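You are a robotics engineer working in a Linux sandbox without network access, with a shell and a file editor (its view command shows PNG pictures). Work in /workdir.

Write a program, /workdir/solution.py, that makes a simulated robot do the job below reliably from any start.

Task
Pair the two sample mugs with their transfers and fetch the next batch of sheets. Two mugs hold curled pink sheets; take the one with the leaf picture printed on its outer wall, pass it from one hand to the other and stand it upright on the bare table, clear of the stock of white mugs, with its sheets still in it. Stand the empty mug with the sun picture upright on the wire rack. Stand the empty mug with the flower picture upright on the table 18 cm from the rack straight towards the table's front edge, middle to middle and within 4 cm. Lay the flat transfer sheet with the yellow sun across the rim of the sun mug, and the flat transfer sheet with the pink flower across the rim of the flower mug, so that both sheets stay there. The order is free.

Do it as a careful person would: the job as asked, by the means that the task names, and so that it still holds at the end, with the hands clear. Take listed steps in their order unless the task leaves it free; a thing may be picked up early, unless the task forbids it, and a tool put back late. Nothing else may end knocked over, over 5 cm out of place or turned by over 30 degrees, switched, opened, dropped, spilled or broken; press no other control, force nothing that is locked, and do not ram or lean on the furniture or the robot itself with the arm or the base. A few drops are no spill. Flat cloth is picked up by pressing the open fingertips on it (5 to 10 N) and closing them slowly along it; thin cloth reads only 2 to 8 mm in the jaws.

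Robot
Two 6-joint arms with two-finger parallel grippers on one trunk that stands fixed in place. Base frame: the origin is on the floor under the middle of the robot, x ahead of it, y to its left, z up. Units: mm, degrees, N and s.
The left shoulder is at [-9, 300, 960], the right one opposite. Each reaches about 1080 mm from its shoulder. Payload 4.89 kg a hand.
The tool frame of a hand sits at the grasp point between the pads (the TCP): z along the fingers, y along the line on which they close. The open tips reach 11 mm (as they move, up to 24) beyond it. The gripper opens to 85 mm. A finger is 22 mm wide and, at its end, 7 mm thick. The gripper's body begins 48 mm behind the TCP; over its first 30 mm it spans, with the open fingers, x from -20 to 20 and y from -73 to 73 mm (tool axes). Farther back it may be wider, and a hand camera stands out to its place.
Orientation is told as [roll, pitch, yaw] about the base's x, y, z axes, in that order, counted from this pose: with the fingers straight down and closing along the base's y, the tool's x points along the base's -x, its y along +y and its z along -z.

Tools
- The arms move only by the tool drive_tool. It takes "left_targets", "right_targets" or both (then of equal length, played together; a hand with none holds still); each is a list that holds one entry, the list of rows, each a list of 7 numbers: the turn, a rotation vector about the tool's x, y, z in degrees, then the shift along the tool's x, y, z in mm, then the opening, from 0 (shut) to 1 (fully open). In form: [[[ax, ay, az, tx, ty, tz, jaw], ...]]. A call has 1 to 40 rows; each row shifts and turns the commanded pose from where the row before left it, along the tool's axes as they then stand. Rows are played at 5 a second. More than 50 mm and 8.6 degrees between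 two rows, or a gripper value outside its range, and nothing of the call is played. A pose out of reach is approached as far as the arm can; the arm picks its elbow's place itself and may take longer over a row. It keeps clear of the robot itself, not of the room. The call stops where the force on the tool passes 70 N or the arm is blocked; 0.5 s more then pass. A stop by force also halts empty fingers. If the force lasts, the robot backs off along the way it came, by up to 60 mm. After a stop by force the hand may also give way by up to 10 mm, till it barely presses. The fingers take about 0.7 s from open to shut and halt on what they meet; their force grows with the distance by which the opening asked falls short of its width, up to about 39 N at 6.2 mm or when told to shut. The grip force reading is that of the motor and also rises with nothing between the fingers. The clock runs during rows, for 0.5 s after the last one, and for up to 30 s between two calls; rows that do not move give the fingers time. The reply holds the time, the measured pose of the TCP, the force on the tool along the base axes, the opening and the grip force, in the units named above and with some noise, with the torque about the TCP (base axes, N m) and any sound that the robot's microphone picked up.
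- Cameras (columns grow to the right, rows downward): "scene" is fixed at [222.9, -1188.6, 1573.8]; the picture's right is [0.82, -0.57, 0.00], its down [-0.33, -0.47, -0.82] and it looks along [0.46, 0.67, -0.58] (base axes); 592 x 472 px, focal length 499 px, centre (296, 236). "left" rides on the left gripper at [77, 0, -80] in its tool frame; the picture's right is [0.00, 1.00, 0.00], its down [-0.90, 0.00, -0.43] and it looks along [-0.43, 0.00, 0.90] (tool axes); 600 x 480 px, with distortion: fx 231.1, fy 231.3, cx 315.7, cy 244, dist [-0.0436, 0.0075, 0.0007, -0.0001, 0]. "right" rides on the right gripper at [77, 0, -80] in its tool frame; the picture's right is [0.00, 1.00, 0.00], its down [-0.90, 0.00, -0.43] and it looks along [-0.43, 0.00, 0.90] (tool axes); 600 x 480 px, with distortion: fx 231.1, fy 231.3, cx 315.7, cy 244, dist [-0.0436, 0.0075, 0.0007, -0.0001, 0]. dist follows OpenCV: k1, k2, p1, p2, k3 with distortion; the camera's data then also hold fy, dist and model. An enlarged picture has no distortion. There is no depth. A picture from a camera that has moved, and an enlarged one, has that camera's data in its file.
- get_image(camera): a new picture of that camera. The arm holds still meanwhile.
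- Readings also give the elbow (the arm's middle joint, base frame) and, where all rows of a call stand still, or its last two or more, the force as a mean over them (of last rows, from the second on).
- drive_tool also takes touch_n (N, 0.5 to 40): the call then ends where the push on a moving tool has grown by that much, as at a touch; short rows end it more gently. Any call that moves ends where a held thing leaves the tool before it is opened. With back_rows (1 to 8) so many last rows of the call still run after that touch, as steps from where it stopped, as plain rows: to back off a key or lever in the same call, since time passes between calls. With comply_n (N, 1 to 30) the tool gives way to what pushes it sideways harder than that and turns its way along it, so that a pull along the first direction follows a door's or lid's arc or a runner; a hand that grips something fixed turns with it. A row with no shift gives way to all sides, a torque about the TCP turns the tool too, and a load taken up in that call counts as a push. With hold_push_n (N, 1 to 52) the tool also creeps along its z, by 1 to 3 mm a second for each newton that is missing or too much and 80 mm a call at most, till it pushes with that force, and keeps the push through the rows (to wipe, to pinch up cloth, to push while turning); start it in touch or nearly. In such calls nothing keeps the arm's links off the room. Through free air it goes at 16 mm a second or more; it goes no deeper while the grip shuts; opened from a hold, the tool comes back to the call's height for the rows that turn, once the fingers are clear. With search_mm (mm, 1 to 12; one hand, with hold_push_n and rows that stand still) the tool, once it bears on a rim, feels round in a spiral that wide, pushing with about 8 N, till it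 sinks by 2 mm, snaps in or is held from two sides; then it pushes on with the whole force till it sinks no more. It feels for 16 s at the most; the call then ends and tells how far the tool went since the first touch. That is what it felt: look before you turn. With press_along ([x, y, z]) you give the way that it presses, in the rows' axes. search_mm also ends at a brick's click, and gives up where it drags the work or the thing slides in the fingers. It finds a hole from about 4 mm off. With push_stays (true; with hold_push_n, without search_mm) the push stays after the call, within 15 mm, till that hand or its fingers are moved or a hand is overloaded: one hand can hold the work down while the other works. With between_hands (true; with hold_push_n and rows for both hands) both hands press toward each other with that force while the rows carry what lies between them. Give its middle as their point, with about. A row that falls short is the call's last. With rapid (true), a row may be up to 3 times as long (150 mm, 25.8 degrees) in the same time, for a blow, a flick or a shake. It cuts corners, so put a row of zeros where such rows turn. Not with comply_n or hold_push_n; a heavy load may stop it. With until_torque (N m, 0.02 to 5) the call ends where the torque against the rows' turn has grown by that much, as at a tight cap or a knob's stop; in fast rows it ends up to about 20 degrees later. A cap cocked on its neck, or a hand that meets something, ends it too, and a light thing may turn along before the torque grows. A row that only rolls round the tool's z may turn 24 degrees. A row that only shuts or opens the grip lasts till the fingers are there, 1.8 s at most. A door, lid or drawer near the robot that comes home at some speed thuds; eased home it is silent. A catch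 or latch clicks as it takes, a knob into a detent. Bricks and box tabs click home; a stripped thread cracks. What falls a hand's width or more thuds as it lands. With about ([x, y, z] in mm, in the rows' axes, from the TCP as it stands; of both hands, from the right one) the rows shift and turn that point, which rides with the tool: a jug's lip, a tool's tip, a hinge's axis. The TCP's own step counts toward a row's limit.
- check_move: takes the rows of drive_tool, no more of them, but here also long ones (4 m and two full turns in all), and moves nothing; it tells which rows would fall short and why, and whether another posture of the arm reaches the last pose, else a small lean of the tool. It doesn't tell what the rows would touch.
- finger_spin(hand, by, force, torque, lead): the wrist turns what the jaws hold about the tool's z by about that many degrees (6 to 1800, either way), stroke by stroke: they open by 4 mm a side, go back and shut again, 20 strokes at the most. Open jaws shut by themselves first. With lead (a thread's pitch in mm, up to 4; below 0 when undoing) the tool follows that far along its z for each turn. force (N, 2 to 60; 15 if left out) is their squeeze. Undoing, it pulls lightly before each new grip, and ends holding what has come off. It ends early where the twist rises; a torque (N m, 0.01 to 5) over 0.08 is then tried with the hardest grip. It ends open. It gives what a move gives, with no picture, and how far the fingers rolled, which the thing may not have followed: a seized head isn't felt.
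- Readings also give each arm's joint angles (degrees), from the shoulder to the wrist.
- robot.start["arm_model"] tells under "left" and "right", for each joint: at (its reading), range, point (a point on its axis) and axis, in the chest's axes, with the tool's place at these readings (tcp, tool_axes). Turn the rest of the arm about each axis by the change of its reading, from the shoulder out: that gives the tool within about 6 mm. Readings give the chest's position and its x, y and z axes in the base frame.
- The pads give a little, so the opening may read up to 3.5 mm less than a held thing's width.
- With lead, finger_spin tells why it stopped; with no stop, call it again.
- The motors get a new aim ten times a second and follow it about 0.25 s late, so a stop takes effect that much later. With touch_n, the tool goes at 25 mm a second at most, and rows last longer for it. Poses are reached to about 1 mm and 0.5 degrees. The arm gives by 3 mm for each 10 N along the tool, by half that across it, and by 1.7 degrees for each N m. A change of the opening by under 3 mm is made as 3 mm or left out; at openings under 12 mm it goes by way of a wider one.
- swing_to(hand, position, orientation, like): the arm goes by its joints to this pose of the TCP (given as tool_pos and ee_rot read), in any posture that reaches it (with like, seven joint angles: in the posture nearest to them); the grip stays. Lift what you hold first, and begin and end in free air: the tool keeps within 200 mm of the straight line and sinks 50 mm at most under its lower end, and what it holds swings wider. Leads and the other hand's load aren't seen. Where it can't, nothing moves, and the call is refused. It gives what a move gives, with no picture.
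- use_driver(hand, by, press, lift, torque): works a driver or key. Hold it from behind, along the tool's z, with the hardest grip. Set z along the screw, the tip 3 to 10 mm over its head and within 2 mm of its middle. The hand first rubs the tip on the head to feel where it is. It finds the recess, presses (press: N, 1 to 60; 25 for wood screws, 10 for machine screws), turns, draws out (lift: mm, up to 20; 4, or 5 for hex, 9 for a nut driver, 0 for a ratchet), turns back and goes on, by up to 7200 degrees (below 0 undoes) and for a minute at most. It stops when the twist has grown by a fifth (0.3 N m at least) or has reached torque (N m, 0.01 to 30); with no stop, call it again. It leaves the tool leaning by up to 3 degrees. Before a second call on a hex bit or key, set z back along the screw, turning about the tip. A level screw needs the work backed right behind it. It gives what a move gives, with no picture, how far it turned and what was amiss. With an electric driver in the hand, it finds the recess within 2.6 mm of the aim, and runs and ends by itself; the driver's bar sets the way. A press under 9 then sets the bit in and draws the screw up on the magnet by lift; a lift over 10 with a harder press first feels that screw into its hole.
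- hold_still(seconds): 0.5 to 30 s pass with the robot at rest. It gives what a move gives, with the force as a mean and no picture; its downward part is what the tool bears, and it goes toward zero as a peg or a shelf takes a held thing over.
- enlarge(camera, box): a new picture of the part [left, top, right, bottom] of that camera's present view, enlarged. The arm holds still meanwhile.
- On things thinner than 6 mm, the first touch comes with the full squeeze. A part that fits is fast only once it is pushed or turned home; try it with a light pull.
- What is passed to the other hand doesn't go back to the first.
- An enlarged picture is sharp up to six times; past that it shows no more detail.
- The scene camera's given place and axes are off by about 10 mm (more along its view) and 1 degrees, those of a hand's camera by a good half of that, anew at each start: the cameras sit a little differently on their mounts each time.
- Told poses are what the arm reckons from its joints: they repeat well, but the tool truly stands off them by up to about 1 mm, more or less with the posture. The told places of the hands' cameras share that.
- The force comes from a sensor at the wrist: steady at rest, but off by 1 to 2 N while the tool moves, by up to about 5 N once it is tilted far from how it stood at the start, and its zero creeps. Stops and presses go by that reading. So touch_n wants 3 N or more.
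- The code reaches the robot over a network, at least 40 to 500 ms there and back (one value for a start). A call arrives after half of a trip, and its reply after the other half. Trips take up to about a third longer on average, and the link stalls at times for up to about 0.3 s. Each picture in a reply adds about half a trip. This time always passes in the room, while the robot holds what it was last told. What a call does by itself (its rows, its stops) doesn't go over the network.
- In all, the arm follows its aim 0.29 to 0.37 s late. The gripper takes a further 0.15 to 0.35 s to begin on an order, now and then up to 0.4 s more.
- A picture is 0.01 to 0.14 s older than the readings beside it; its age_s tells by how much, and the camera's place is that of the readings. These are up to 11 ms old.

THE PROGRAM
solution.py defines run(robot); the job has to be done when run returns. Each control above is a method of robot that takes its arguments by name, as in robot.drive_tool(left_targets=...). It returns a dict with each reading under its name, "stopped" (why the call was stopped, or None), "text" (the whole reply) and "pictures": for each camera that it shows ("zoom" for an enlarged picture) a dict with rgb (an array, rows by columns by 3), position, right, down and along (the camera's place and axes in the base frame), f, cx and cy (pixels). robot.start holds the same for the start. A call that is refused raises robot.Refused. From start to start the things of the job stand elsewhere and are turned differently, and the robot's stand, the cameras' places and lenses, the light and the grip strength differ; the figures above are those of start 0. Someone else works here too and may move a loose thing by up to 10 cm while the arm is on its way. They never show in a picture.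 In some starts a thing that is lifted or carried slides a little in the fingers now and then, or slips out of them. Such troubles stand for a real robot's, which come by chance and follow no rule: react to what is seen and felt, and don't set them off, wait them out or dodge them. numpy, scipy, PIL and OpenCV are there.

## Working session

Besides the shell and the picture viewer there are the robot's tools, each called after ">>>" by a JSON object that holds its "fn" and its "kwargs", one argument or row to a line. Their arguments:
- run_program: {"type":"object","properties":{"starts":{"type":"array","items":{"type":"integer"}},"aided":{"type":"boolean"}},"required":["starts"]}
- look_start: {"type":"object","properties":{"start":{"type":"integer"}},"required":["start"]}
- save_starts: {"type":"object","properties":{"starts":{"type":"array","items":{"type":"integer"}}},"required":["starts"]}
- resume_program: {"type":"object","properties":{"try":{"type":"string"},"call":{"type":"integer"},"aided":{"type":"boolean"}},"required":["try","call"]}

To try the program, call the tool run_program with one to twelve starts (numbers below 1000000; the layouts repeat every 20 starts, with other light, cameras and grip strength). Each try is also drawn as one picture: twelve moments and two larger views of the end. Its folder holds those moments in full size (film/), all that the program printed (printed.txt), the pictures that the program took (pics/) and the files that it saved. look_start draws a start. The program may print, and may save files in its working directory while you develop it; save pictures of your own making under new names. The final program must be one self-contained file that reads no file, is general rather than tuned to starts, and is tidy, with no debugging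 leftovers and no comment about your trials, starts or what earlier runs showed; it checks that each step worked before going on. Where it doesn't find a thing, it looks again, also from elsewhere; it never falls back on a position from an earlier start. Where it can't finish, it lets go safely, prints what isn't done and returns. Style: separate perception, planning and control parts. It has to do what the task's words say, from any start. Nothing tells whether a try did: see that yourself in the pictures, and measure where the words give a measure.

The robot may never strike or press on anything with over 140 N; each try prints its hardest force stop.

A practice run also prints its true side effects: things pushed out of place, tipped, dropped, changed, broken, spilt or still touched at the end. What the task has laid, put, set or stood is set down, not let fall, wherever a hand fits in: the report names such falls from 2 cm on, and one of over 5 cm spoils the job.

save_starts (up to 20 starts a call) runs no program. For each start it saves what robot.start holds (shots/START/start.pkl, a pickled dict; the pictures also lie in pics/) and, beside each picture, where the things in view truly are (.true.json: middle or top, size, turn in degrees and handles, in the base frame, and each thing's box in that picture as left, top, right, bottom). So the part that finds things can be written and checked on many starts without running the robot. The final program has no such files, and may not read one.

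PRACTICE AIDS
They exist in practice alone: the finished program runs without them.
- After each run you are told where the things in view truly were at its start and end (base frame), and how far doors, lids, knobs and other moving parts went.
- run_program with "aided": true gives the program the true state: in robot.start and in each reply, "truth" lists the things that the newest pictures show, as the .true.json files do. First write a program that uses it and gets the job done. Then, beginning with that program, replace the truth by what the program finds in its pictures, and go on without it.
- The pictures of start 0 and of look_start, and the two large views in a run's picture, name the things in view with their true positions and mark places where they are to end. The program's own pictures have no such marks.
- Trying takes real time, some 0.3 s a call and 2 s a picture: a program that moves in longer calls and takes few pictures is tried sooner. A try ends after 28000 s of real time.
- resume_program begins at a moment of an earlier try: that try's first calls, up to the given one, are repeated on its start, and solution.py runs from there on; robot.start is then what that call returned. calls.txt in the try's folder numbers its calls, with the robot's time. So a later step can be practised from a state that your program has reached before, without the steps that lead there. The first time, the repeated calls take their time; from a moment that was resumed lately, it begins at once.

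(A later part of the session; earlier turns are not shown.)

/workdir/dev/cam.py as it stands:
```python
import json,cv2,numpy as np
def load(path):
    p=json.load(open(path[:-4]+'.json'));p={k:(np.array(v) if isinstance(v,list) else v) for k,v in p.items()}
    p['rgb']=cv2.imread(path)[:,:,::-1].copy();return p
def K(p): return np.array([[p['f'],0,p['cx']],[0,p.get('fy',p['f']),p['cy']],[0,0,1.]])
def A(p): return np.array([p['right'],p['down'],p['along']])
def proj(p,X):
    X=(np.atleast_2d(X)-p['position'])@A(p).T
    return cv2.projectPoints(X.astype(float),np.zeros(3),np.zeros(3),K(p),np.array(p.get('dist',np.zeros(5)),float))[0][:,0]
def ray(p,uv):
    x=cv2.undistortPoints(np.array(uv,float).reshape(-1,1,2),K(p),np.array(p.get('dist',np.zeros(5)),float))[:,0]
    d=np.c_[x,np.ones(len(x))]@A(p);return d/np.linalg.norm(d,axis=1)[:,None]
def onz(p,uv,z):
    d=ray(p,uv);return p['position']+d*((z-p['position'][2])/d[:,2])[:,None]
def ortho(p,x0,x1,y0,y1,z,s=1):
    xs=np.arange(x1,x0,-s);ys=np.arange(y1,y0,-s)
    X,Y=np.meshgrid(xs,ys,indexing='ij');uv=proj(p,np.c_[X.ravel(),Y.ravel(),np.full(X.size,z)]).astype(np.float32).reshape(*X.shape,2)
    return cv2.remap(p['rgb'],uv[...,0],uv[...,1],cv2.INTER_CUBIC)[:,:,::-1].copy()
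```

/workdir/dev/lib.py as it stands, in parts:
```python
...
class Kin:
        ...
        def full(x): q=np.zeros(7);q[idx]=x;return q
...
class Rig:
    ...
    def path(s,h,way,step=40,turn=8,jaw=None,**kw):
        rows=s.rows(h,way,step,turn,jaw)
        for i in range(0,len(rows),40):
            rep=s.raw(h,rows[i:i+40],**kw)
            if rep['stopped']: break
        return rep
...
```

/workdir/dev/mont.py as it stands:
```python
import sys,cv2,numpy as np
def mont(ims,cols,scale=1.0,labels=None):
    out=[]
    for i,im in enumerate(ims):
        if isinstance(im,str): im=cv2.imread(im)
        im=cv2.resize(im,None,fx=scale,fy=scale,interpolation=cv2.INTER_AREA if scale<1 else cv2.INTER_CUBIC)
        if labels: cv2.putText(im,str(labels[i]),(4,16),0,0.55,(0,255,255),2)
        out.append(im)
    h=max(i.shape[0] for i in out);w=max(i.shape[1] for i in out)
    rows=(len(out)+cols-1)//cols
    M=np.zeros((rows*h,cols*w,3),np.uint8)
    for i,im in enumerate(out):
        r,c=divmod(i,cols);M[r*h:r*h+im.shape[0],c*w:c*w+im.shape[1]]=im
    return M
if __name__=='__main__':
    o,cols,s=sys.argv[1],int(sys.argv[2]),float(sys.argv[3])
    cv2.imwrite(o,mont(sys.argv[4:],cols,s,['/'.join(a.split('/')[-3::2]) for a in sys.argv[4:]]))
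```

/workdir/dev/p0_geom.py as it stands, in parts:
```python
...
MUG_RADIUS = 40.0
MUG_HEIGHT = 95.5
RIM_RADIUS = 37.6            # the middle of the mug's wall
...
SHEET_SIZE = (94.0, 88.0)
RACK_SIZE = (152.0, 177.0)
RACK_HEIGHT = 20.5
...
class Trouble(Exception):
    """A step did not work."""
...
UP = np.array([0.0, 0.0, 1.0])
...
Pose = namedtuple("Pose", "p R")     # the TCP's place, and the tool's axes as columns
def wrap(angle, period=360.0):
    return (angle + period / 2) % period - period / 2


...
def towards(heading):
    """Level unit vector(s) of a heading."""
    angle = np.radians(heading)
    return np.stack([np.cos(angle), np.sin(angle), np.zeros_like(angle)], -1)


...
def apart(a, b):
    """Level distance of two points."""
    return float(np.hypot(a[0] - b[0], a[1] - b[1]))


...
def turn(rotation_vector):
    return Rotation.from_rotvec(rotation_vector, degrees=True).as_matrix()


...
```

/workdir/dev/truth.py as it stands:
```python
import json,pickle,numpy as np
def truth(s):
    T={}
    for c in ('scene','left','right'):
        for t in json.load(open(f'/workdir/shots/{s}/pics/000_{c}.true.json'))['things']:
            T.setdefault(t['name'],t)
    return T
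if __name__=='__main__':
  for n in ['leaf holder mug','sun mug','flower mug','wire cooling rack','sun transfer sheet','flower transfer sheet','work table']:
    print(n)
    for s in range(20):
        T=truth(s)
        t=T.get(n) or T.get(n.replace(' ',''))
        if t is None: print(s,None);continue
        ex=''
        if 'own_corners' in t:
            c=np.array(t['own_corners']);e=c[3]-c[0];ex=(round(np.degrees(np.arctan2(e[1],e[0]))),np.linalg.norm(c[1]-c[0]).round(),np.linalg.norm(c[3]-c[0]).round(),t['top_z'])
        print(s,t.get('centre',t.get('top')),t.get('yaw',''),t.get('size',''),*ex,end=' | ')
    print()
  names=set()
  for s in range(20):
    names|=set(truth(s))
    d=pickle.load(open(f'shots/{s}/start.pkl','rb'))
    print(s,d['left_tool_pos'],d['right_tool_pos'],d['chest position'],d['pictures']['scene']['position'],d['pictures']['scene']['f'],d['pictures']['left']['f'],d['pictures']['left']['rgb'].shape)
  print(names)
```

View /workdir/v/a.png

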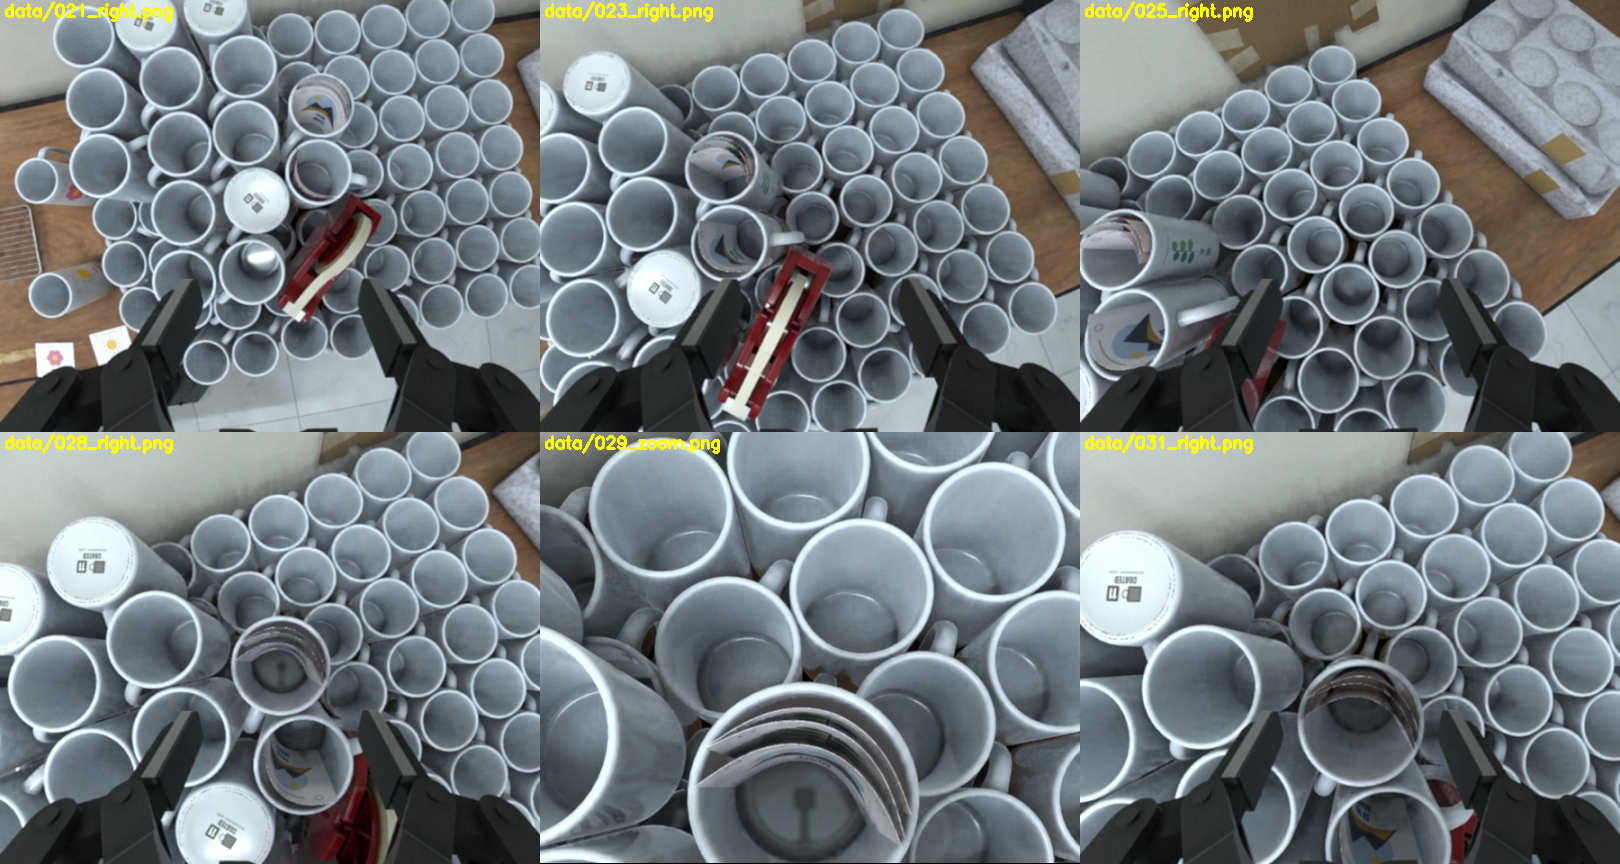

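View /workdir/v/b.png

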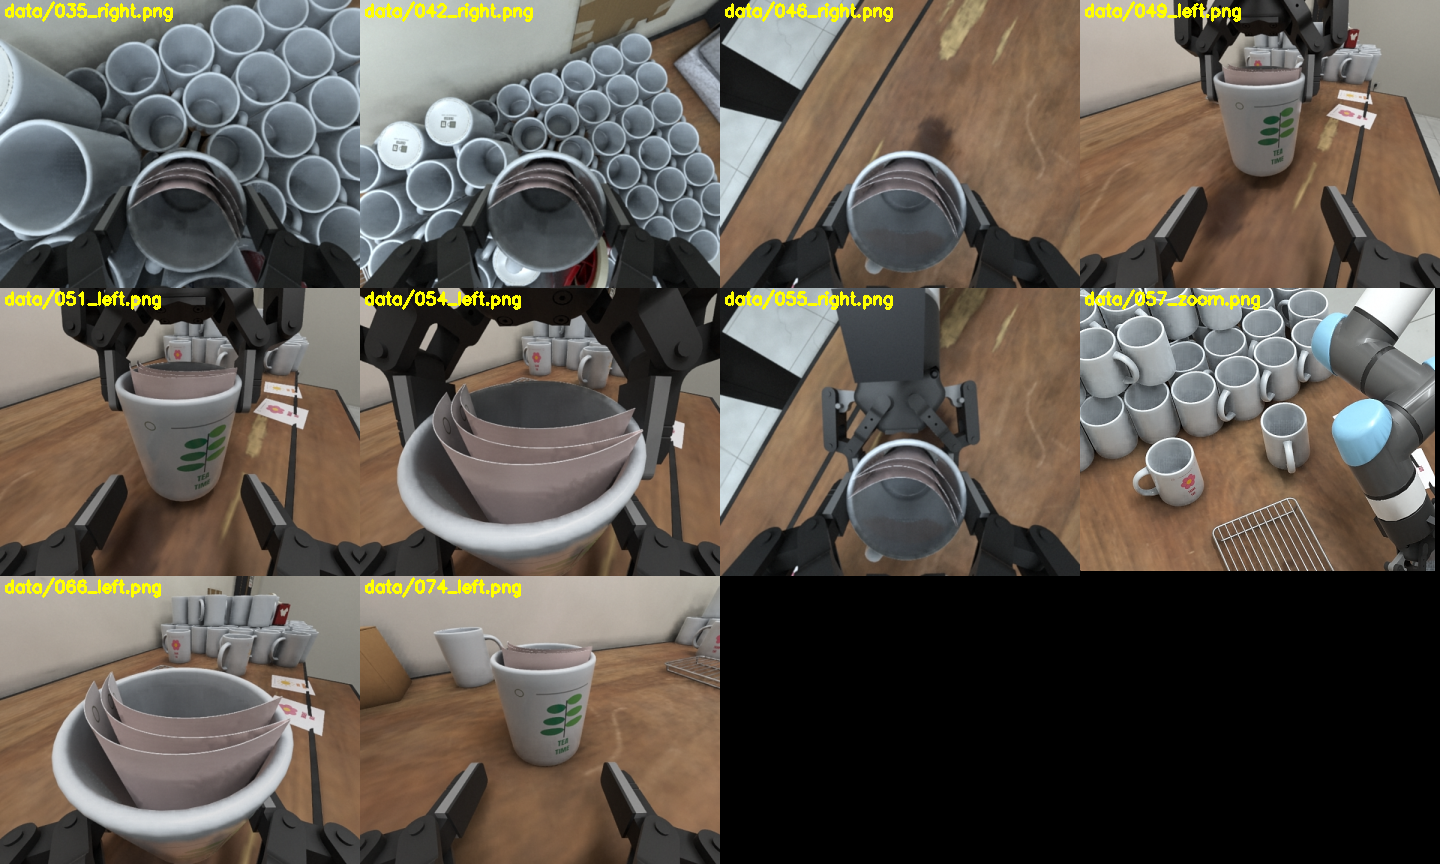

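```bash
cd /workdir && tail -7 runs/008_start19/log.txt | cut -c1-150
cat > dev/p1_vision.py <<'E'
# ======================================================================================
# Perception
# ======================================================================================

@dataclass
class Mug:
    rim: np.ndarray              # the middle of its rim
    strength: float = 0.0        # how plainly the rim shows
    handle: float = 0.0          # the heading of its handle


@dataclass
class Rectangle:
    centre: np.ndarray
    angle: float
    size: np.ndarray             # along its angle, and across it

    def point(self, along, across):
        return self.centre + along * towards(self.angle) + across * towards(self.angle + 90.0)


@dataclass
class Edge:
    point: np.ndarray
    inward: float                # the heading from the edge into the table

    def depth(self, point):
        """How far a point lies behind the edge."""
        return float((point - self.point) @ towards(self.inward))

    def place(self, depth, y):
        """The point of the table at this depth, straight behind the edge's point at y."""
        along = towards(self.inward + 90.0)
        return self.point + along * (y - self.point[1]) / along[1] + depth * towards(self.inward)


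class Mount:
    """How a hand's camera truly sits, against its told place, and what the gripper hides."""

    def __init__(self):
        self.error = np.zeros(6)
        self.hidden = None

    def correct(self, told, error=None):
        error = self.error if error is None else error
        return Pose(told.p + told.R @ error[:3], told.R @ turn(error[3:]))

    def learn_gripper(self, views):
        """The gripper is what stays dark in all pictures and joins their lower border."""
        stack = np.array([cv2.blur(view.rgb.max(2), (3, 3)) for view in views])
        dark = (stack.max(0) < 0.62 * np.median(stack)).astype(np.uint8)
        dark = cv2.morphologyEx(dark, cv2.MORPH_CLOSE, np.ones((15, 15), np.uint8))
        labels, _ = ndimage.label(dark)
        gripper = np.isin(labels, labels[-1][labels[-1] > 0]).astype(np.uint8)
        self.hidden = cv2.dilate(gripper, np.ones((17, 17), np.uint8)) > 0


class View:
    """A picture with its camera."""

    def __init__(self, picture, mount):
        self.rgb = np.asarray(picture["rgb"], np.float32)
        self.mount = mount
        self.told = Pose(np.array(picture["position"], float),
                         np.column_stack([picture["right"], picture["down"], picture["along"]]))
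        self.focus = np.array([picture["f"], picture.get("fy", picture["f"])])
        self.centre = np.array([picture["cx"], picture["cy"]]) - 0.5
        self.lens = np.array(picture.get("dist", np.zeros(5)), float)

    @property
    def eye(self):
        return self.mount.correct(self.told).p

    def local(self, points):
        """Points in the camera's own axes."""
        pose = self.mount.correct(self.told)
        return (points - pose.p) @ pose.R

    def pixels(self, points):
        local = self.local(points)
        depth = np.where(local[..., 2] > 5, local[..., 2], np.nan)
        x, y = local[..., 0] / depth, local[..., 1] / depth
        k1, k2, p1, p2, k3 = self.lens
        r2 = x * x + y * y
        radial = 1 + r2 * (k1 + r2 * (k2 + r2 * k3))
        bent = np.stack([x * radial + 2 * p1 * x * y + p2 * (r2 + 2 * x * x),
                         y * radial + p1 * (r2 + 2 * y * y) + 2 * p2 * x * y], -1)
        return np.nan_to_num(bent * self.focus + self.centre, nan=-99.0).clip(-99, 9999)

    def colours(self, points):
        """The colour seen towards each point; NaN outside the picture and behind the gripper."""
        image = self.rgb.copy()
        if self.mount.hidden is not None:
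            image[self.mount.hidden] = np.nan
        pixels = self.pixels(points).astype(np.float32)
        found = cv2.remap(image, pixels.reshape(-1, pixels.shape[-2], 2), None, cv2.INTER_LINEAR,
                          borderMode=cv2.BORDER_CONSTANT, borderValue=(np.nan,) * 3)
        return found.reshape(points.shape)

    def paleness(self, points):
        """The blue channel's logarithm: high on white things and steel, low on wood."""
        return np.log(self.colours(points)[..., 2] + 12.0)


class Plane:
    """A level grid of points, onto which pictures are straightened."""

    def __init__(self, low, high, z, cell):
        self.cell = cell
        xs, ys = np.arange(low[0], high[0], cell), np.arange(low[1], high[1], cell)
        self.points = np.stack([*np.meshgrid(xs, ys, indexing="ij"),
                                np.full((len(xs), len(ys)), float(z))], -1)

    @classmethod
    def around(cls, point, reach, cell):
        return cls(point - reach, point + reach, point[2], cell)

    def place(self, index):
        return self.points[0, 0] + self.cell * np.array([index[0], index[1], 0.0])

    def read(self, image, points):
        index = (np.asarray(points)[..., :2] - self.points[0, 0, :2]) / self.cell
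        flat = ndimage.map_coordinates(image, index.reshape(-1, 2).T, order=1)
        return flat.reshape(index.shape[:-1])

    def moved(self, image, offset):
        """The image, each cell showing what lies at this offset from it."""
        matrix = np.array([[1, 0, -offset[1] / self.cell], [0, 1, -offset[0] / self.cell]])
        return cv2.warpAffine(image, matrix, image.shape[::-1], borderValue=np.nan)

    def peaks(self, score, least, spacing):
        """The cells of the local maxima, best first."""
        best = ndimage.maximum_filter(score, int(2 * spacing / self.cell) | 1)
        cells = np.argwhere((score >= best) & (score > least))
        return sorted(map(tuple, cells), key=lambda cell: -score[cell])


def mean_seen(values, axis=0, prior=1e-6):
    """The mean of what is not NaN, drawn towards zero by `prior` unseen values."""
    values = np.asarray(values)
    return np.nansum(values, axis) / (np.isfinite(values).sum(axis) + prior)


def smooth(image, sigma):
    """A blur that passes over NaN."""
    seen = np.isfinite(image).astype(np.float32)
    total = cv2.GaussianBlur(np.nan_to_num(image).astype(np.float32), (0, 0), sigma)
    return total / (cv2.GaussianBlur(seen, (0, 0), sigma) + 1e-6)


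def peak_place(values):
    """The place of each row's maximum, between the samples, and its height."""
    values = np.nan_to_num(values, nan=-9.0)
    best = values[:, 1:-1].argmax(1) + 1
    left, middle, right = (values[np.arange(len(values)), best + k] for k in (-1, 0, 1))
    shift = 0.5 * (left - right) / np.minimum(left - 2 * middle + right, -1e-9)
    real = (middle >= left) & (middle >= right) & (np.minimum(left, right) > -9.0)
    return best + shift.clip(-0.5, 0.5), np.where(real, middle, -9.0)


def warmth(colours):
    """About a third on wood, near zero on white, grey and black."""
    return (colours[..., 0] - colours[..., 2]) / (colours[..., 0] + colours[..., 2] + 25.0)


def is_wood(colours):
    return warmth(colours) > 0.16


def inks(colours, white):
    """Which of the colours are yellow, pink and green print on a white ground."""
    red, green, blue = np.moveaxis(colours / white, -1, 0)
    return {"sun": (green - blue > 0.2 * green) & (red > 0.95 * green) & (red > 0.6),
            "flower": (red - green > 0.17 * red) & (blue > 0.95 * green) & (red > 0.5),
            "leaf": (green - red > 0.16 * green) & (green > 1.04 * blue) & (green > 0.2)}


# --- The table, and the camera's mount ------------------------------------------------

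def sweep_table_height(views, low, high):
    """The height at which the straightened pictures of the wood agree best."""
    def agreement(z):
        points = Plane(low, high, z, 8.0).points
        images = [warmth(view.colours(points)) for view in views]
        images = np.array([np.where(np.isfinite(i), smooth(i, 1.2) - smooth(i, 5), np.nan)
                           for i in images])
        count = np.isfinite(images).sum(0)
        power = np.nansum(images ** 2, 0)
        return (np.nansum(images, 0) ** 2 - power).sum() / ((count - 1) * power).sum()
    lowest_eye = min(view.eye[2] for view in views)
    return max(np.arange(lowest_eye - 520, lowest_eye - 130, 8.0), key=agreement)


def match_texture(views, plane, search):
    """Spots of the table top that two views share: their numbers and rays, in camera axes."""
    half, reach = 16, int(search / plane.cell)
    details, spots, usable = [], [], []
    for view in views:
        colours = view.colours(plane.points)
        grey = np.log(colours.mean(-1) + 20.0)
        detail = np.nan_to_num(smooth(grey, 0.9) - smooth(grey, 6.0)) * np.isfinite(grey)
        steep = np.linalg.norm(plane.points - view.eye, axis=-1) < \
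            1.75 * (view.eye[2] - plane.points[0, 0, 2])
        good = ndimage.minimum_filter(np.isfinite(grey) & steep, 2 * half + 1) & \
            (smooth(is_wood(colours).astype(np.float32), 22.0) > 0.4)
        border = half + reach + 1
        good[:border] = good[-border:] = good[:, :border] = good[:, -border:] = False
        detail = np.tanh(detail / 0.08).astype(np.float32)
        corners = cv2.goodFeaturesToTrack(detail, 220, 0.002, 12, mask=good.astype(np.uint8),
                                          blockSize=17)
        details.append(detail)
        usable.append(good)
        spots.append([] if corners is None else corners[:, 0, ::-1].astype(int))
    matches = []
    for a, view in enumerate(views):
        for b in range(a + 1, len(views)):
            for i, j in (spot for spot in spots[a] if usable[b][tuple(spot)]):
                wide = half + reach
                fit = cv2.matchTemplate(details[b][i - wide:i + wide + 1, j - wide:j + wide + 1],
                                        details[a][i - half:i + half + 1, j - half:j + half + 1],
                                        cv2.TM_CCOEFF_NORMED)
                row, column = np.unravel_index(fit.argmax(), fit.shape)
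                cell, height = peak_place(np.array([fit[:, column], fit[row]]))
                if height.min() > 0.6:
                    matches.append((a, b, view.local(plane.place((i, j))),
                                    views[b].local(plane.place(cell - reach + (i, j)))))
    return [np.array(column) for column in zip(*matches)]


def calibrate(views, mount, low, high):
    """Fit the camera's mount and the table's height so that all views agree; gives the height."""
    mount.learn_gripper(views)
    state = np.r_[mount.error, sweep_table_height(views, low, high)]
    for search, scale in ((34.0, 3.0), (12.0, 1.0), (6.0, 0.6)):
        matches = match_texture(views, Plane(low, high, state[6], 1.4), search)
        if not matches or len(matches[0]) < 30:
            raise Trouble("too little of the table top is seen")

        def misfit(state):
            poses = [mount.correct(view.told, state[:6]) for view in views]
            eyes, axes = (np.array(part) for part in zip(*poses))
            hits = []
            for index, rays in zip(matches[:2], matches[2:]):
                rays = np.einsum("nij,nj->ni", axes[index], rays)
                hits.append(eyes[index] + rays * ((state[6] - eyes[index, 2]) / rays[:, 2])[:, None])
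            return np.r_[(hits[0] - hits[1])[:, :2].ravel(), state[:3] / 10.0, state[3:6]]

        state = least_squares(misfit, state, loss="soft_l1", f_scale=scale).x
        state = least_squares(misfit, state, loss="cauchy", f_scale=scale).x
        mount.error = state[:6]
    return float(state[6])


class TableMap:
    """Where the table top is bare."""

    def __init__(self, views, low, high, z):
        self.plane = Plane(low, high, z, 2.0)
        colours = np.array([view.colours(self.plane.points) for view in views])
        wood = ndimage.binary_opening(is_wood(colours), np.ones((1, 3, 3))).any(0)
        labels, _ = ndimage.label(ndimage.binary_closing(wood, np.ones((11, 11))))
        if not labels.any():
            raise Trouble("no table top is seen")
        self.bare = labels == np.bincount(labels[labels > 0]).argmax()
        self.room = ndimage.distance_transform_edt(self.bare) * self.plane.cell

    def clearance(self, point):
        return float(self.plane.read(self.room, point))


def find_front_edge(views, table_map):
    """The outer side of the dark band along the near border of the wood."""
    columns = np.flatnonzero(table_map.bare.any(0))
    border = table_map.plane.points[table_map.bare.argmax(0)[columns], columns]
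    near = border[border[:, 0] < np.percentile(border[:, 0], 25) + 12]
    edge = Edge(np.median(near, 0), 0.0)
    depths = np.arange(-36.0, 14.0, 0.5)
    found = []
    for view in (view for view in views if edge.depth(view.eye) > 20):
        starts = np.array([edge.place(0.0, y) for y in near[::3, 1]])
        starts = starts[np.abs(starts[:, 1] - view.eye[1]) < 260]
        if len(starts) == 0:
            continue
        grey = view.colours(starts[:, None] + depths[:, None] * towards(edge.inward)).mean(-1)
        place, height = peak_place(-ndimage.gaussian_filter1d(grey, 2.0, order=1))
        depth = depths[0] + 0.5 * place
        found += list((starts + depth[:, None] * towards(edge.inward))[height > 4.0])
    if len(found) < 12:
        return None
    x, y, z = np.array(found).T
    middle = np.median(y)
    offset, slope = least_squares(lambda line: line[0] + line[1] * (y - middle) - x,
                                  [np.median(x), 0.0], loss="cauchy").x
    return Edge(np.array([offset, middle, z[0]]), -np.degrees(np.arctan(slope)))


# --- Mugs -----------------------------------------------------------------------------

def find_rims(views, plane):
    """The mugs whose rims lie in a plane: thin pale rings of the right size."""
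    ridges = []
    for view in views:
        pale = view.paleness(plane.points).astype(np.float32)
        for spoke in towards(np.arange(0.0, 360.0, 15.0)):
            inner, rim, outer = (plane.moved(pale, (RIM_RADIUS + step) * spoke)
                                 for step in (-6.5, 0.0, 6.5))
            ridges.append((rim - np.maximum(inner, outer)).clip(-0.05, 0.12) / 0.12)
    score = smooth(mean_seen(ridges, prior=8.0), 0.7)
    return [Mug(plane.points[cell], float(score[cell])) for cell in plane.peaks(score, 0.25, 40.0)]


def fit_rim(views, guess, search=7.0, height_doubt=1.0):
    """The middle of a rim near the guess, from its pale crest; None if there is none."""
    spokes = towards(np.arange(0.0, 360.0, 4.0))
    rim = np.array(guess, float)
    for reach in (search, 4.0, 3.0):
        radii = RIM_RADIUS + np.arange(-reach - 7, reach + 7.1, 0.5)
        eyes, rays = [], []
        for view in views:
            pale = view.paleness(rim + spokes[:, None] * radii[:, None])
            pale = ndimage.gaussian_filter1d(pale, 2.0)
            crest = pale[:, 10:-10] - 0.5 * (pale[:, :-20] + pale[:, 20:])
            place, height = peak_place(crest[:, 4:-4])
            points = (rim + spokes * (radii[14] + 0.5 * place)[:, None])[height > 0.06]
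            eyes += [view.eye] * len(points)
            rays += list(points - view.eye)
        if len(rays) < 35:
            return None
        eyes, rays = np.array(eyes), np.array(rays)

        def misfit(rim):
            hits = eyes + rays * ((rim[2] - eyes[:, 2]) / rays[:, 2])[:, None]
            return np.linalg.norm(hits - rim, axis=1) - RIM_RADIUS

        rim = least_squares(lambda rim: np.r_[misfit(rim), 0.3 * (rim[2] - guess[2]) / height_doubt],
                            rim, loss="soft_l1", f_scale=0.4).x
    return rim if (np.abs(misfit(rim)) < 1.0).sum() >= max(35, 0.55 * len(rays)) else None


def behind_mugs(points, eye, mugs):
    """Which of the points are hidden from the eye by one of the mugs."""
    hidden = np.zeros(points.shape[:-1], bool)
    sight = eye - points
    for mug in mugs:
        to_rim = mug.rim - points
        first = np.maximum((to_rim[..., 2] - MUG_HEIGHT) / sight[..., 2], 0.0)
        last = to_rim[..., 2] / sight[..., 2]
        nearest = (to_rim * sight)[..., :2].sum(-1) / ((sight[..., :2] ** 2).sum(-1) + 1e-9)
        share = np.minimum(np.maximum(nearest, first), last)[..., None]
        miss = np.linalg.norm((to_rim - share * sight)[..., :2], axis=-1)
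        hidden |= (last > first) & (miss < MUG_RADIUS + 1.5)
    return hidden


def read_prints(views, mug, mugs):
    """The area of each ink on the mug's outer wall, in mm2, from the view that shows most."""
    spokes = towards(np.arange(0.0, 360.0, 3.0))
    wall = mug.rim + MUG_RADIUS * spokes - np.arange(12.0, 74.0, 2.0)[:, None, None] * UP
    others = [other for other in mugs if other is not mug and apart(other.rim, mug.rim) < 350]
    areas = {"sun": 0.0, "flower": 0.0, "leaf": 0.0}
    for view in views:
        sight = view.eye - wall
        facing = (sight * spokes).sum(-1) / np.linalg.norm(sight, axis=-1) > 0.27
        colours = view.colours(wall)
        colours = colours[facing & np.isfinite(colours[..., 0]) &
                          ~behind_mugs(wall, view.eye, others)]
        if len(colours) < 120:
            continue
        white = np.median(colours[colours[:, 2] >= np.median(colours[:, 2])], 0)
        if abs(warmth(white)) < 0.15:
            for name, inked in inks(colours, white).items():
                areas[name] = max(areas[name], 4.2 * inked.sum())
    return areas


def find_printed(views, mugs, name):
    """The mug with this picture on its outer wall, or None."""
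    def evidence(mug):
        areas = read_prints(views, mug, mugs)
        return areas[name] - (3.0 * areas["flower"] if name == "sun" else 0.0)
    scores = [evidence(mug) for mug in mugs]
    return mugs[int(np.argmax(scores))] if scores and max(scores) > 110.0 else None


def find_handle(views, mug, mugs):
    """The heading at which a pale bow stands out from the mug's wall."""
    headings = np.arange(0.0, 360.0, 3.0)
    arc = np.radians(np.arange(15.0, 100.0, 6.0))[:, None]
    bow = mug.rim + towards(headings)[:, None] * (MUG_RADIUS + 31.0 * np.sin(arc)) - \
        UP * (46.0 - 32.0 * np.cos(arc))
    aside = 10.5 * towards(headings + 90.0)[:, None]
    others = [other for other in mugs if 30 < apart(other.rim, mug.rim) < 250]
    ridges = []
    for view in views:
        ridge = view.paleness(bow) - np.maximum(view.paleness(bow - aside),
                                                view.paleness(bow + aside))
        ridge[behind_mugs(bow, view.eye, others + [mug])] = np.nan
        ridges.append(ridge.clip(-0.1, 0.35))
    score = mean_seen(np.hstack(ridges), 1, prior=2.0 * len(views))
    return float(wrap(headings[ndimage.gaussian_filter1d(score, 1.0, mode="wrap").argmax()]))


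# --- The rack and the flat sheets -----------------------------------------------------

def outline(angle, size, inset=0.0, count=12):
    """Points along a rectangle's four sides, from its middle, and each side's outward way."""
    normals = towards(angle + np.arange(0.0, 360.0, 90.0))
    halves = np.tile(size, 2) / 2
    spread = np.linspace(-0.8, 0.8, count)[:, None]
    sides = [normal * (half - inset) + spread * other * np.cross(UP, normal)
             for normal, half, other in zip(normals, halves, np.roll(halves, 1))]
    return np.array(sides), normals


def side_means(plane, image, sides):
    """For each cell and side, the image's mean along that side of a rectangle about the cell."""
    reach = int(np.abs(sides).max() / plane.cell) + 2
    means = []
    for side in sides:
        kernel = np.zeros((2 * reach + 1, 2 * reach + 1), np.float32)
        cells = np.rint(side[:, :2] / plane.cell).astype(int) + reach
        np.add.at(kernel, tuple(cells.T), 1.0 / len(side))
        means.append(cv2.filter2D(image, -1, kernel, borderType=cv2.BORDER_CONSTANT))
    return np.array(means)


def find_rack(views, plane):
    """The rack: a frame of thin bright wires in the plane, with wood around it; or None."""
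    wires, woods = [], []
    for view in views:
        colours = view.colours(plane.points)
        pale = np.log(colours[..., 2] + 12.0)
        thin = cv2.morphologyEx(np.nan_to_num(pale, nan=6.0), cv2.MORPH_TOPHAT, np.ones((5, 5)))
        wires.append(np.where(np.isfinite(pale), ((thin - 0.12) / 0.3).clip(0, 1), np.nan))
        woods.append(np.where(np.isfinite(pale), is_wood(colours), np.nan))
    wire = smooth(mean_seen(wires, prior=0.3), 1.3)
    wood = smooth(mean_seen(woods), 2.0)
    best, rack = 0.1, None
    for angle in np.arange(-90.0, 90.0, 3.0):
        frame, _ = outline(angle, RACK_SIZE, count=30)
        around, _ = outline(angle, RACK_SIZE, inset=-12.0, count=30)
        score = np.sort(side_means(plane, wire, frame) * side_means(plane, wood, around) -
                        0.5 * side_means(plane, wire, around), 0)[:3].mean(0)
        if score.max() > best:
            best = score.max()
            rack = Rectangle(plane.points[np.unravel_index(score.argmax(), score.shape)],
                             float(angle), np.array(RACK_SIZE))
    return rack


def fit_sheet(views, guess):
    """The sheet near the guess, from the steps in paleness at its sides; or None."""
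    best, most = None, 0
    for size in (SHEET_SIZE, SHEET_SIZE[::-1]):
        sheet = Rectangle(guess.centre.copy(), guess.angle, np.array(size))
        for reach in (10.0, 4.0):
            steps = np.arange(-reach - 4, reach + 4.1, 0.5)
            sides, normals = outline(sheet.angle, sheet.size, count=20)
            starts, side = sheet.centre + sides.reshape(-1, 3), np.repeat(np.arange(4), 20)
            points, which = [], []
            for view in views:
                blue = view.colours(starts[:, None] + steps[:, None] * normals[side, None])[..., 2]
                fall = -ndimage.gaussian_filter1d(blue, 2.0, order=1, truncate=3.0)
                place, height = peak_place(fall[:, 7:-7])
                seen = height > 3.0
                points += list((starts + (steps[7] + 0.5 * place)[:, None] * normals[side])[seen])
                which += list(side[seen])
            if len(points) < 30:
                break
            points, which = np.array(points), np.array(which)

            def misfit(state):
                outward = towards(state[2] + 90.0 * which)[:, :2]
                return ((points[:, :2] - state[:2]) * outward).sum(1) - sheet.size[which % 2] / 2

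            fit = least_squares(misfit, [*sheet.centre[:2], sheet.angle], loss="soft_l1", f_scale=0.7)
            sheet.centre[:2], sheet.angle = fit.x[:2], float(fit.x[2])
        else:
            support = np.exp(-(fit.fun / 1.8) ** 2).sum()
            if support > max(most, 24.0):
                best, most = sheet, support
    return best


def sheet_print(views, sheet):
    """The name of the picture on a sheet, or None if it shows neither."""
    grid = np.linspace(-36.0, 36.0, 37)
    face = sheet.point(grid[:, None, None], grid[None, :, None])
    shares = {"sun": [], "flower": []}
    for view in views:
        colours = view.colours(face).reshape(-1, 3)
        if np.isfinite(colours).mean() > 0.85:
            colours = colours[np.isfinite(colours[:, 0])]
            white = np.median(colours, 0)
            for name in shares:
                shares[name].append(inks(colours, white)[name].mean() * (abs(warmth(white)) < 0.15))
    sun, flower = (np.median(shares[name] or [0.0]) for name in ("sun", "flower"))
    if flower > 0.05 and flower > sun:
        return "flower"
    return "sun" if sun > 0.03 else None


def find_sheets(views, plane):
    """The flat sheets that lie in a plane, by the names of their pictures."""
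    pale = smooth(mean_seen([view.colours(plane.points)[..., 2] / 255.0 for view in views]), 1.0)
    square = np.full(2, np.mean(SHEET_SIZE))
    angles = np.arange(-45.0, 45.0, 5.0)
    scores = []
    for angle in angles:
        inside = side_means(plane, pale, outline(angle, square, inset=6.0)[0])
        outside = side_means(plane, pale, outline(angle, square, inset=-6.0)[0])
        scores.append((inside - outside).mean(0) - 0.5 * (inside.max(0) - inside.min(0)))
    scores = np.array(scores)
    sheets = {}
    for cell in plane.peaks(scores.max(0), 0.08, 40.0)[:8]:
        guess = Rectangle(plane.points[cell], angles[scores[(slice(None), *cell)].argmax()], square)
        sheet = fit_sheet(views, guess)
        name = sheet and sheet_print(views, sheet)
        if name:
            sheets.setdefault(name, sheet)
    return sheets


E
cat > dev/tl.py <<'E'
import sys,glob,time,json,os
sys.path.insert(0,'/workdir/dev')
from cam import load
from mont import mont
from truth import truth
exec(open('/workdir/dev/p0_geom.py').read()+open('/workdir/dev/p1_vision.py').read())
np.set_printoptions(precision=1,suppress=True,linewidth=200)
def views_of(d,m,cam='right'): return [View(load(f),m) for f in sorted(glob.glob(f'{d}/*_{cam}.png')) if '000_' not in f]
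def tm(T,n): t=T[n];return np.array(t['centre'])-17*towards(t['yaw'])+[0,0,47.5]
E
cat > dev/t_1.py <<'E'
from tl import *
LOW,HIGH=np.array([200,-560]),np.array([1120,420])
for d,s in(('data/007',10),('data/008',19)):
    m=Mount();V=views_of(d,m);T=truth(s);t=time.time()
    z=calibrate(V[:6],m,LOW,HIGH);print('cal',m.error.round(2).tolist(),z,time.time()-t);t=time.time()
    S=V[:6];tmap=TableMap(S,LOW,HIGH,z);print(find_front_edge(S,tmap),T['work table']['top'][0]-361)
    mugs=find_rims(S,Plane(LOW,HIGH,z+MUG_HEIGHT,2.));print(len(mugs),[round(a.strength,2) for a in mugs],time.time()-t)
    for n in('sun','flower'):
        g=find_printed(S,mugs,n);print(n,g,read_prints(S,g,mugs),fit_rim(S,g.rim)-tm(T,n+' mug'),find_handle(S,g,mugs),T[n+' mug']['yaw'])
    t=time.time();print(find_rack(S,Plane(LOW,HIGH,z+RACK_HEIGHT,2.)),T['cooling rack']['top'],time.time()-t)
    t=time.time()
    for n,sh in find_sheets(S,Plane(LOW,HIGH,z,2.)).items(): print(n,sh,T[n+' transfer sheet']['centre'])
    print(time.time()-t)
    if s==19:
        W=V[6:10];mugs=sum((find_rims(W,Plane([450,-1150],[1100,-450],z+k*MUG_HEIGHT,2.)) for k in(1,2)),[])
        print([(*map(int,a.rim[:2]),round(a.strength,2)) for a in mugs if a.rim[2]>900],len(mugs))
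        g=find_printed(W,mugs,'leaf');print(g,sorted(round(read_prints(W,a,mugs)['leaf']) for a in mugs)[-4:],find_handle(W,g,mugs))
        for w in (W,W[3:],V[10:11],V[9:11]): print(fit_rim(w,g.rim)-tm(T,'leaf holder mug'),fit_rim(w,g.rim,height_doubt=20)-tm(T,'leaf holder mug'))
E
python3 dev/t_1.py
```

```text
55 t=85.8 l p=[775.1, 279.2, 826.1] r=[0.7, 74.9, 155.6] F=[0.9, -0.3, 2.9] M=[0.23, 0.33, -0.02] w=78.9 g=33.8 
56 t=87.4 l p=[775.2, 280.1, 804.2] r=[0.7, 74.9, 155.6] F=[0.6, -0.3, 3.3] M=[0.23, 0.37, -0.02] w=78.9 g=33.4 
57 t=89.6 l p=[775.2, 280.1, 794.8] r=[-0.9, 74.7, 154.0] F=[1.6, -0.3, 3.3] M=[0.3, 0.39, -0.14] w=78.4 g=33.0 ["stopped in row 8 (left hand): the fo
58 t=91.2 l p=[774.2, 280.7, 795.0] r=[-0.7, 75.3, 154.2] F=[1.15, -0.48, 3.03] M=[0.22, 0.32, -0.05] w=85.2 g=0.1 
59 t=94.8 l p=[711.0, 309.5, 794.4] r=[-0.7, 74.7, 154.8] F=[1.5, -0.4, 3.0] M=[0.23, 0.33, -0.09] w=85.2 g=0.1 
60 get_image {'camera': 'left'}
61 t=99.4 l p=[620.3, 382.5, 1049.5] r=[75.2, -0.4, -100.4] F=[0.2, -0.8, 2.4] M=[0.1, 0.28, 0.09] w=85.2 g=0.0 
cal [-3.25, -4.64, 2.37, 0.11, -0.47, 0.56] 760.6348772870429 5.557626008987427
Edge(point=array([ 376.3, -210. ,  760.6]), inward=np.float64(0.03932910493804521)) 375.0
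9 [0.81, 0.78, 0.71, 0.71, 0.63, 0.62, 0.57, 0.48, 0.44] 1.230161428451538
sun Mug(rim=array([ 696. , -390. ,  856.1]), strength=0.8122616410255432, handle=0.0) {'sun': np.float64(487.20000000000005), 'flower': 0.0, 'leaf': 0.0} [ 0.7  1.9 -0.1] -171.0 -172.0
flower Mug(rim=array([ 878. , -408. ,  856.1]), strength=0.7816290259361267, handle=0.0) {'sun': np.float64(138.6), 'flower': np.float64(852.6), 'leaf': 0.0} [-0.2  1.5  0.7] -39.0 0.0
Rectangle(centre=array([792. , -68. , 781.1]), angle=0.0, size=array([152., 177.])) [792.0, -68.0, 780.0] 8.294853448867798
flower Rectangle(centre=array([ 510.8, -259.1,  760.6]), angle=-7.92962790551036, size=array([94., 88.])) [510.0, -260.0, 760.0]
sun Rectangle(centre=array([ 521. , -399.2,  760.6]), angle=6.106077718774016, size=array([94., 88.])) [520.0, -400.0, 760.0]
2.320330858230591
cal [1.33, -7.81, 5.0, -0.01, 0.41, 0.18] 760.270363380868 5.150854587554932
Edge(point=array([ 376.4, -184. ,  760.3]), inward=np.float64(0.005210618813120218)) 375.0
10 [0.81, 0.81, 0.77, 0.76, 0.75, 0.66, 0.62, 0.44, 0.44, 0.34] 1.1245064735412598
sun Mug(rim=array([ 680. , -346. ,  855.8]), strength=0.8124611973762512, handle=0.0) {'sun': np.float64(315.0), 'flower': 0.0, 'leaf': 0.0} [ 0.1  0.4 -0.5] 75.0 74.0
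flower Mug(rim=array([ 878. , -360. ,  855.8]), strength=0.8101876378059387, handle=0.0) {'sun': np.float64(138.6), 'flower': np.float64(886.2), 'leaf': 0.0} [ 0.3  0.  -0.4] -21.0 0.0
Rectangle(centre=array([ 788. , -156. ,  780.8]), angle=0.0, size=array([152., 177.])) [789.0, -155.0, 780.0] 8.05781078338623
flower Rectangle(centre=array([ 510.7, -210.1,  760.3]), angle=-7.936109255931736, size=array([94., 88.])) [510.0, -210.0, 760.0]
sun Rectangle(centre=array([ 520.7, -350.1,  760.3]), angle=5.974946669803936, size=array([94., 88.])) [520.0, -350.0, 760.0]
2.4890999794006348
[(768, -652, 0.72), (930, -756, 0.67), (932, -666, 0.67), (844, -560, 0.65), (866, -840, 0.64), (850, -662, 0.64), (848, -742, 0.62), (788, -822, 0.6), (1006, -564, 0.59), (926, -570, 0.56), (686, -638, 0.53), (684, -720, 0.49), (660, -592, 0.26)] 45
Mug(rim=array([ 866. , -840. ,  951.3]), strength=0.6416944861412048, handle=0.0) [0, 0, 0, 370] 126.0
[ 0.7 -0.4  0.1] [ 0.7 -0.4  0.1]
[ 0.7 -0.3  0.1] [ 0.7 -0.3  0.1]
[ 0.9 -0.1  0.3] [ 0.9 -0.1  0.2]
[ 0.8 -0.2  0.2] [ 0.8 -0.2  0.1]
```

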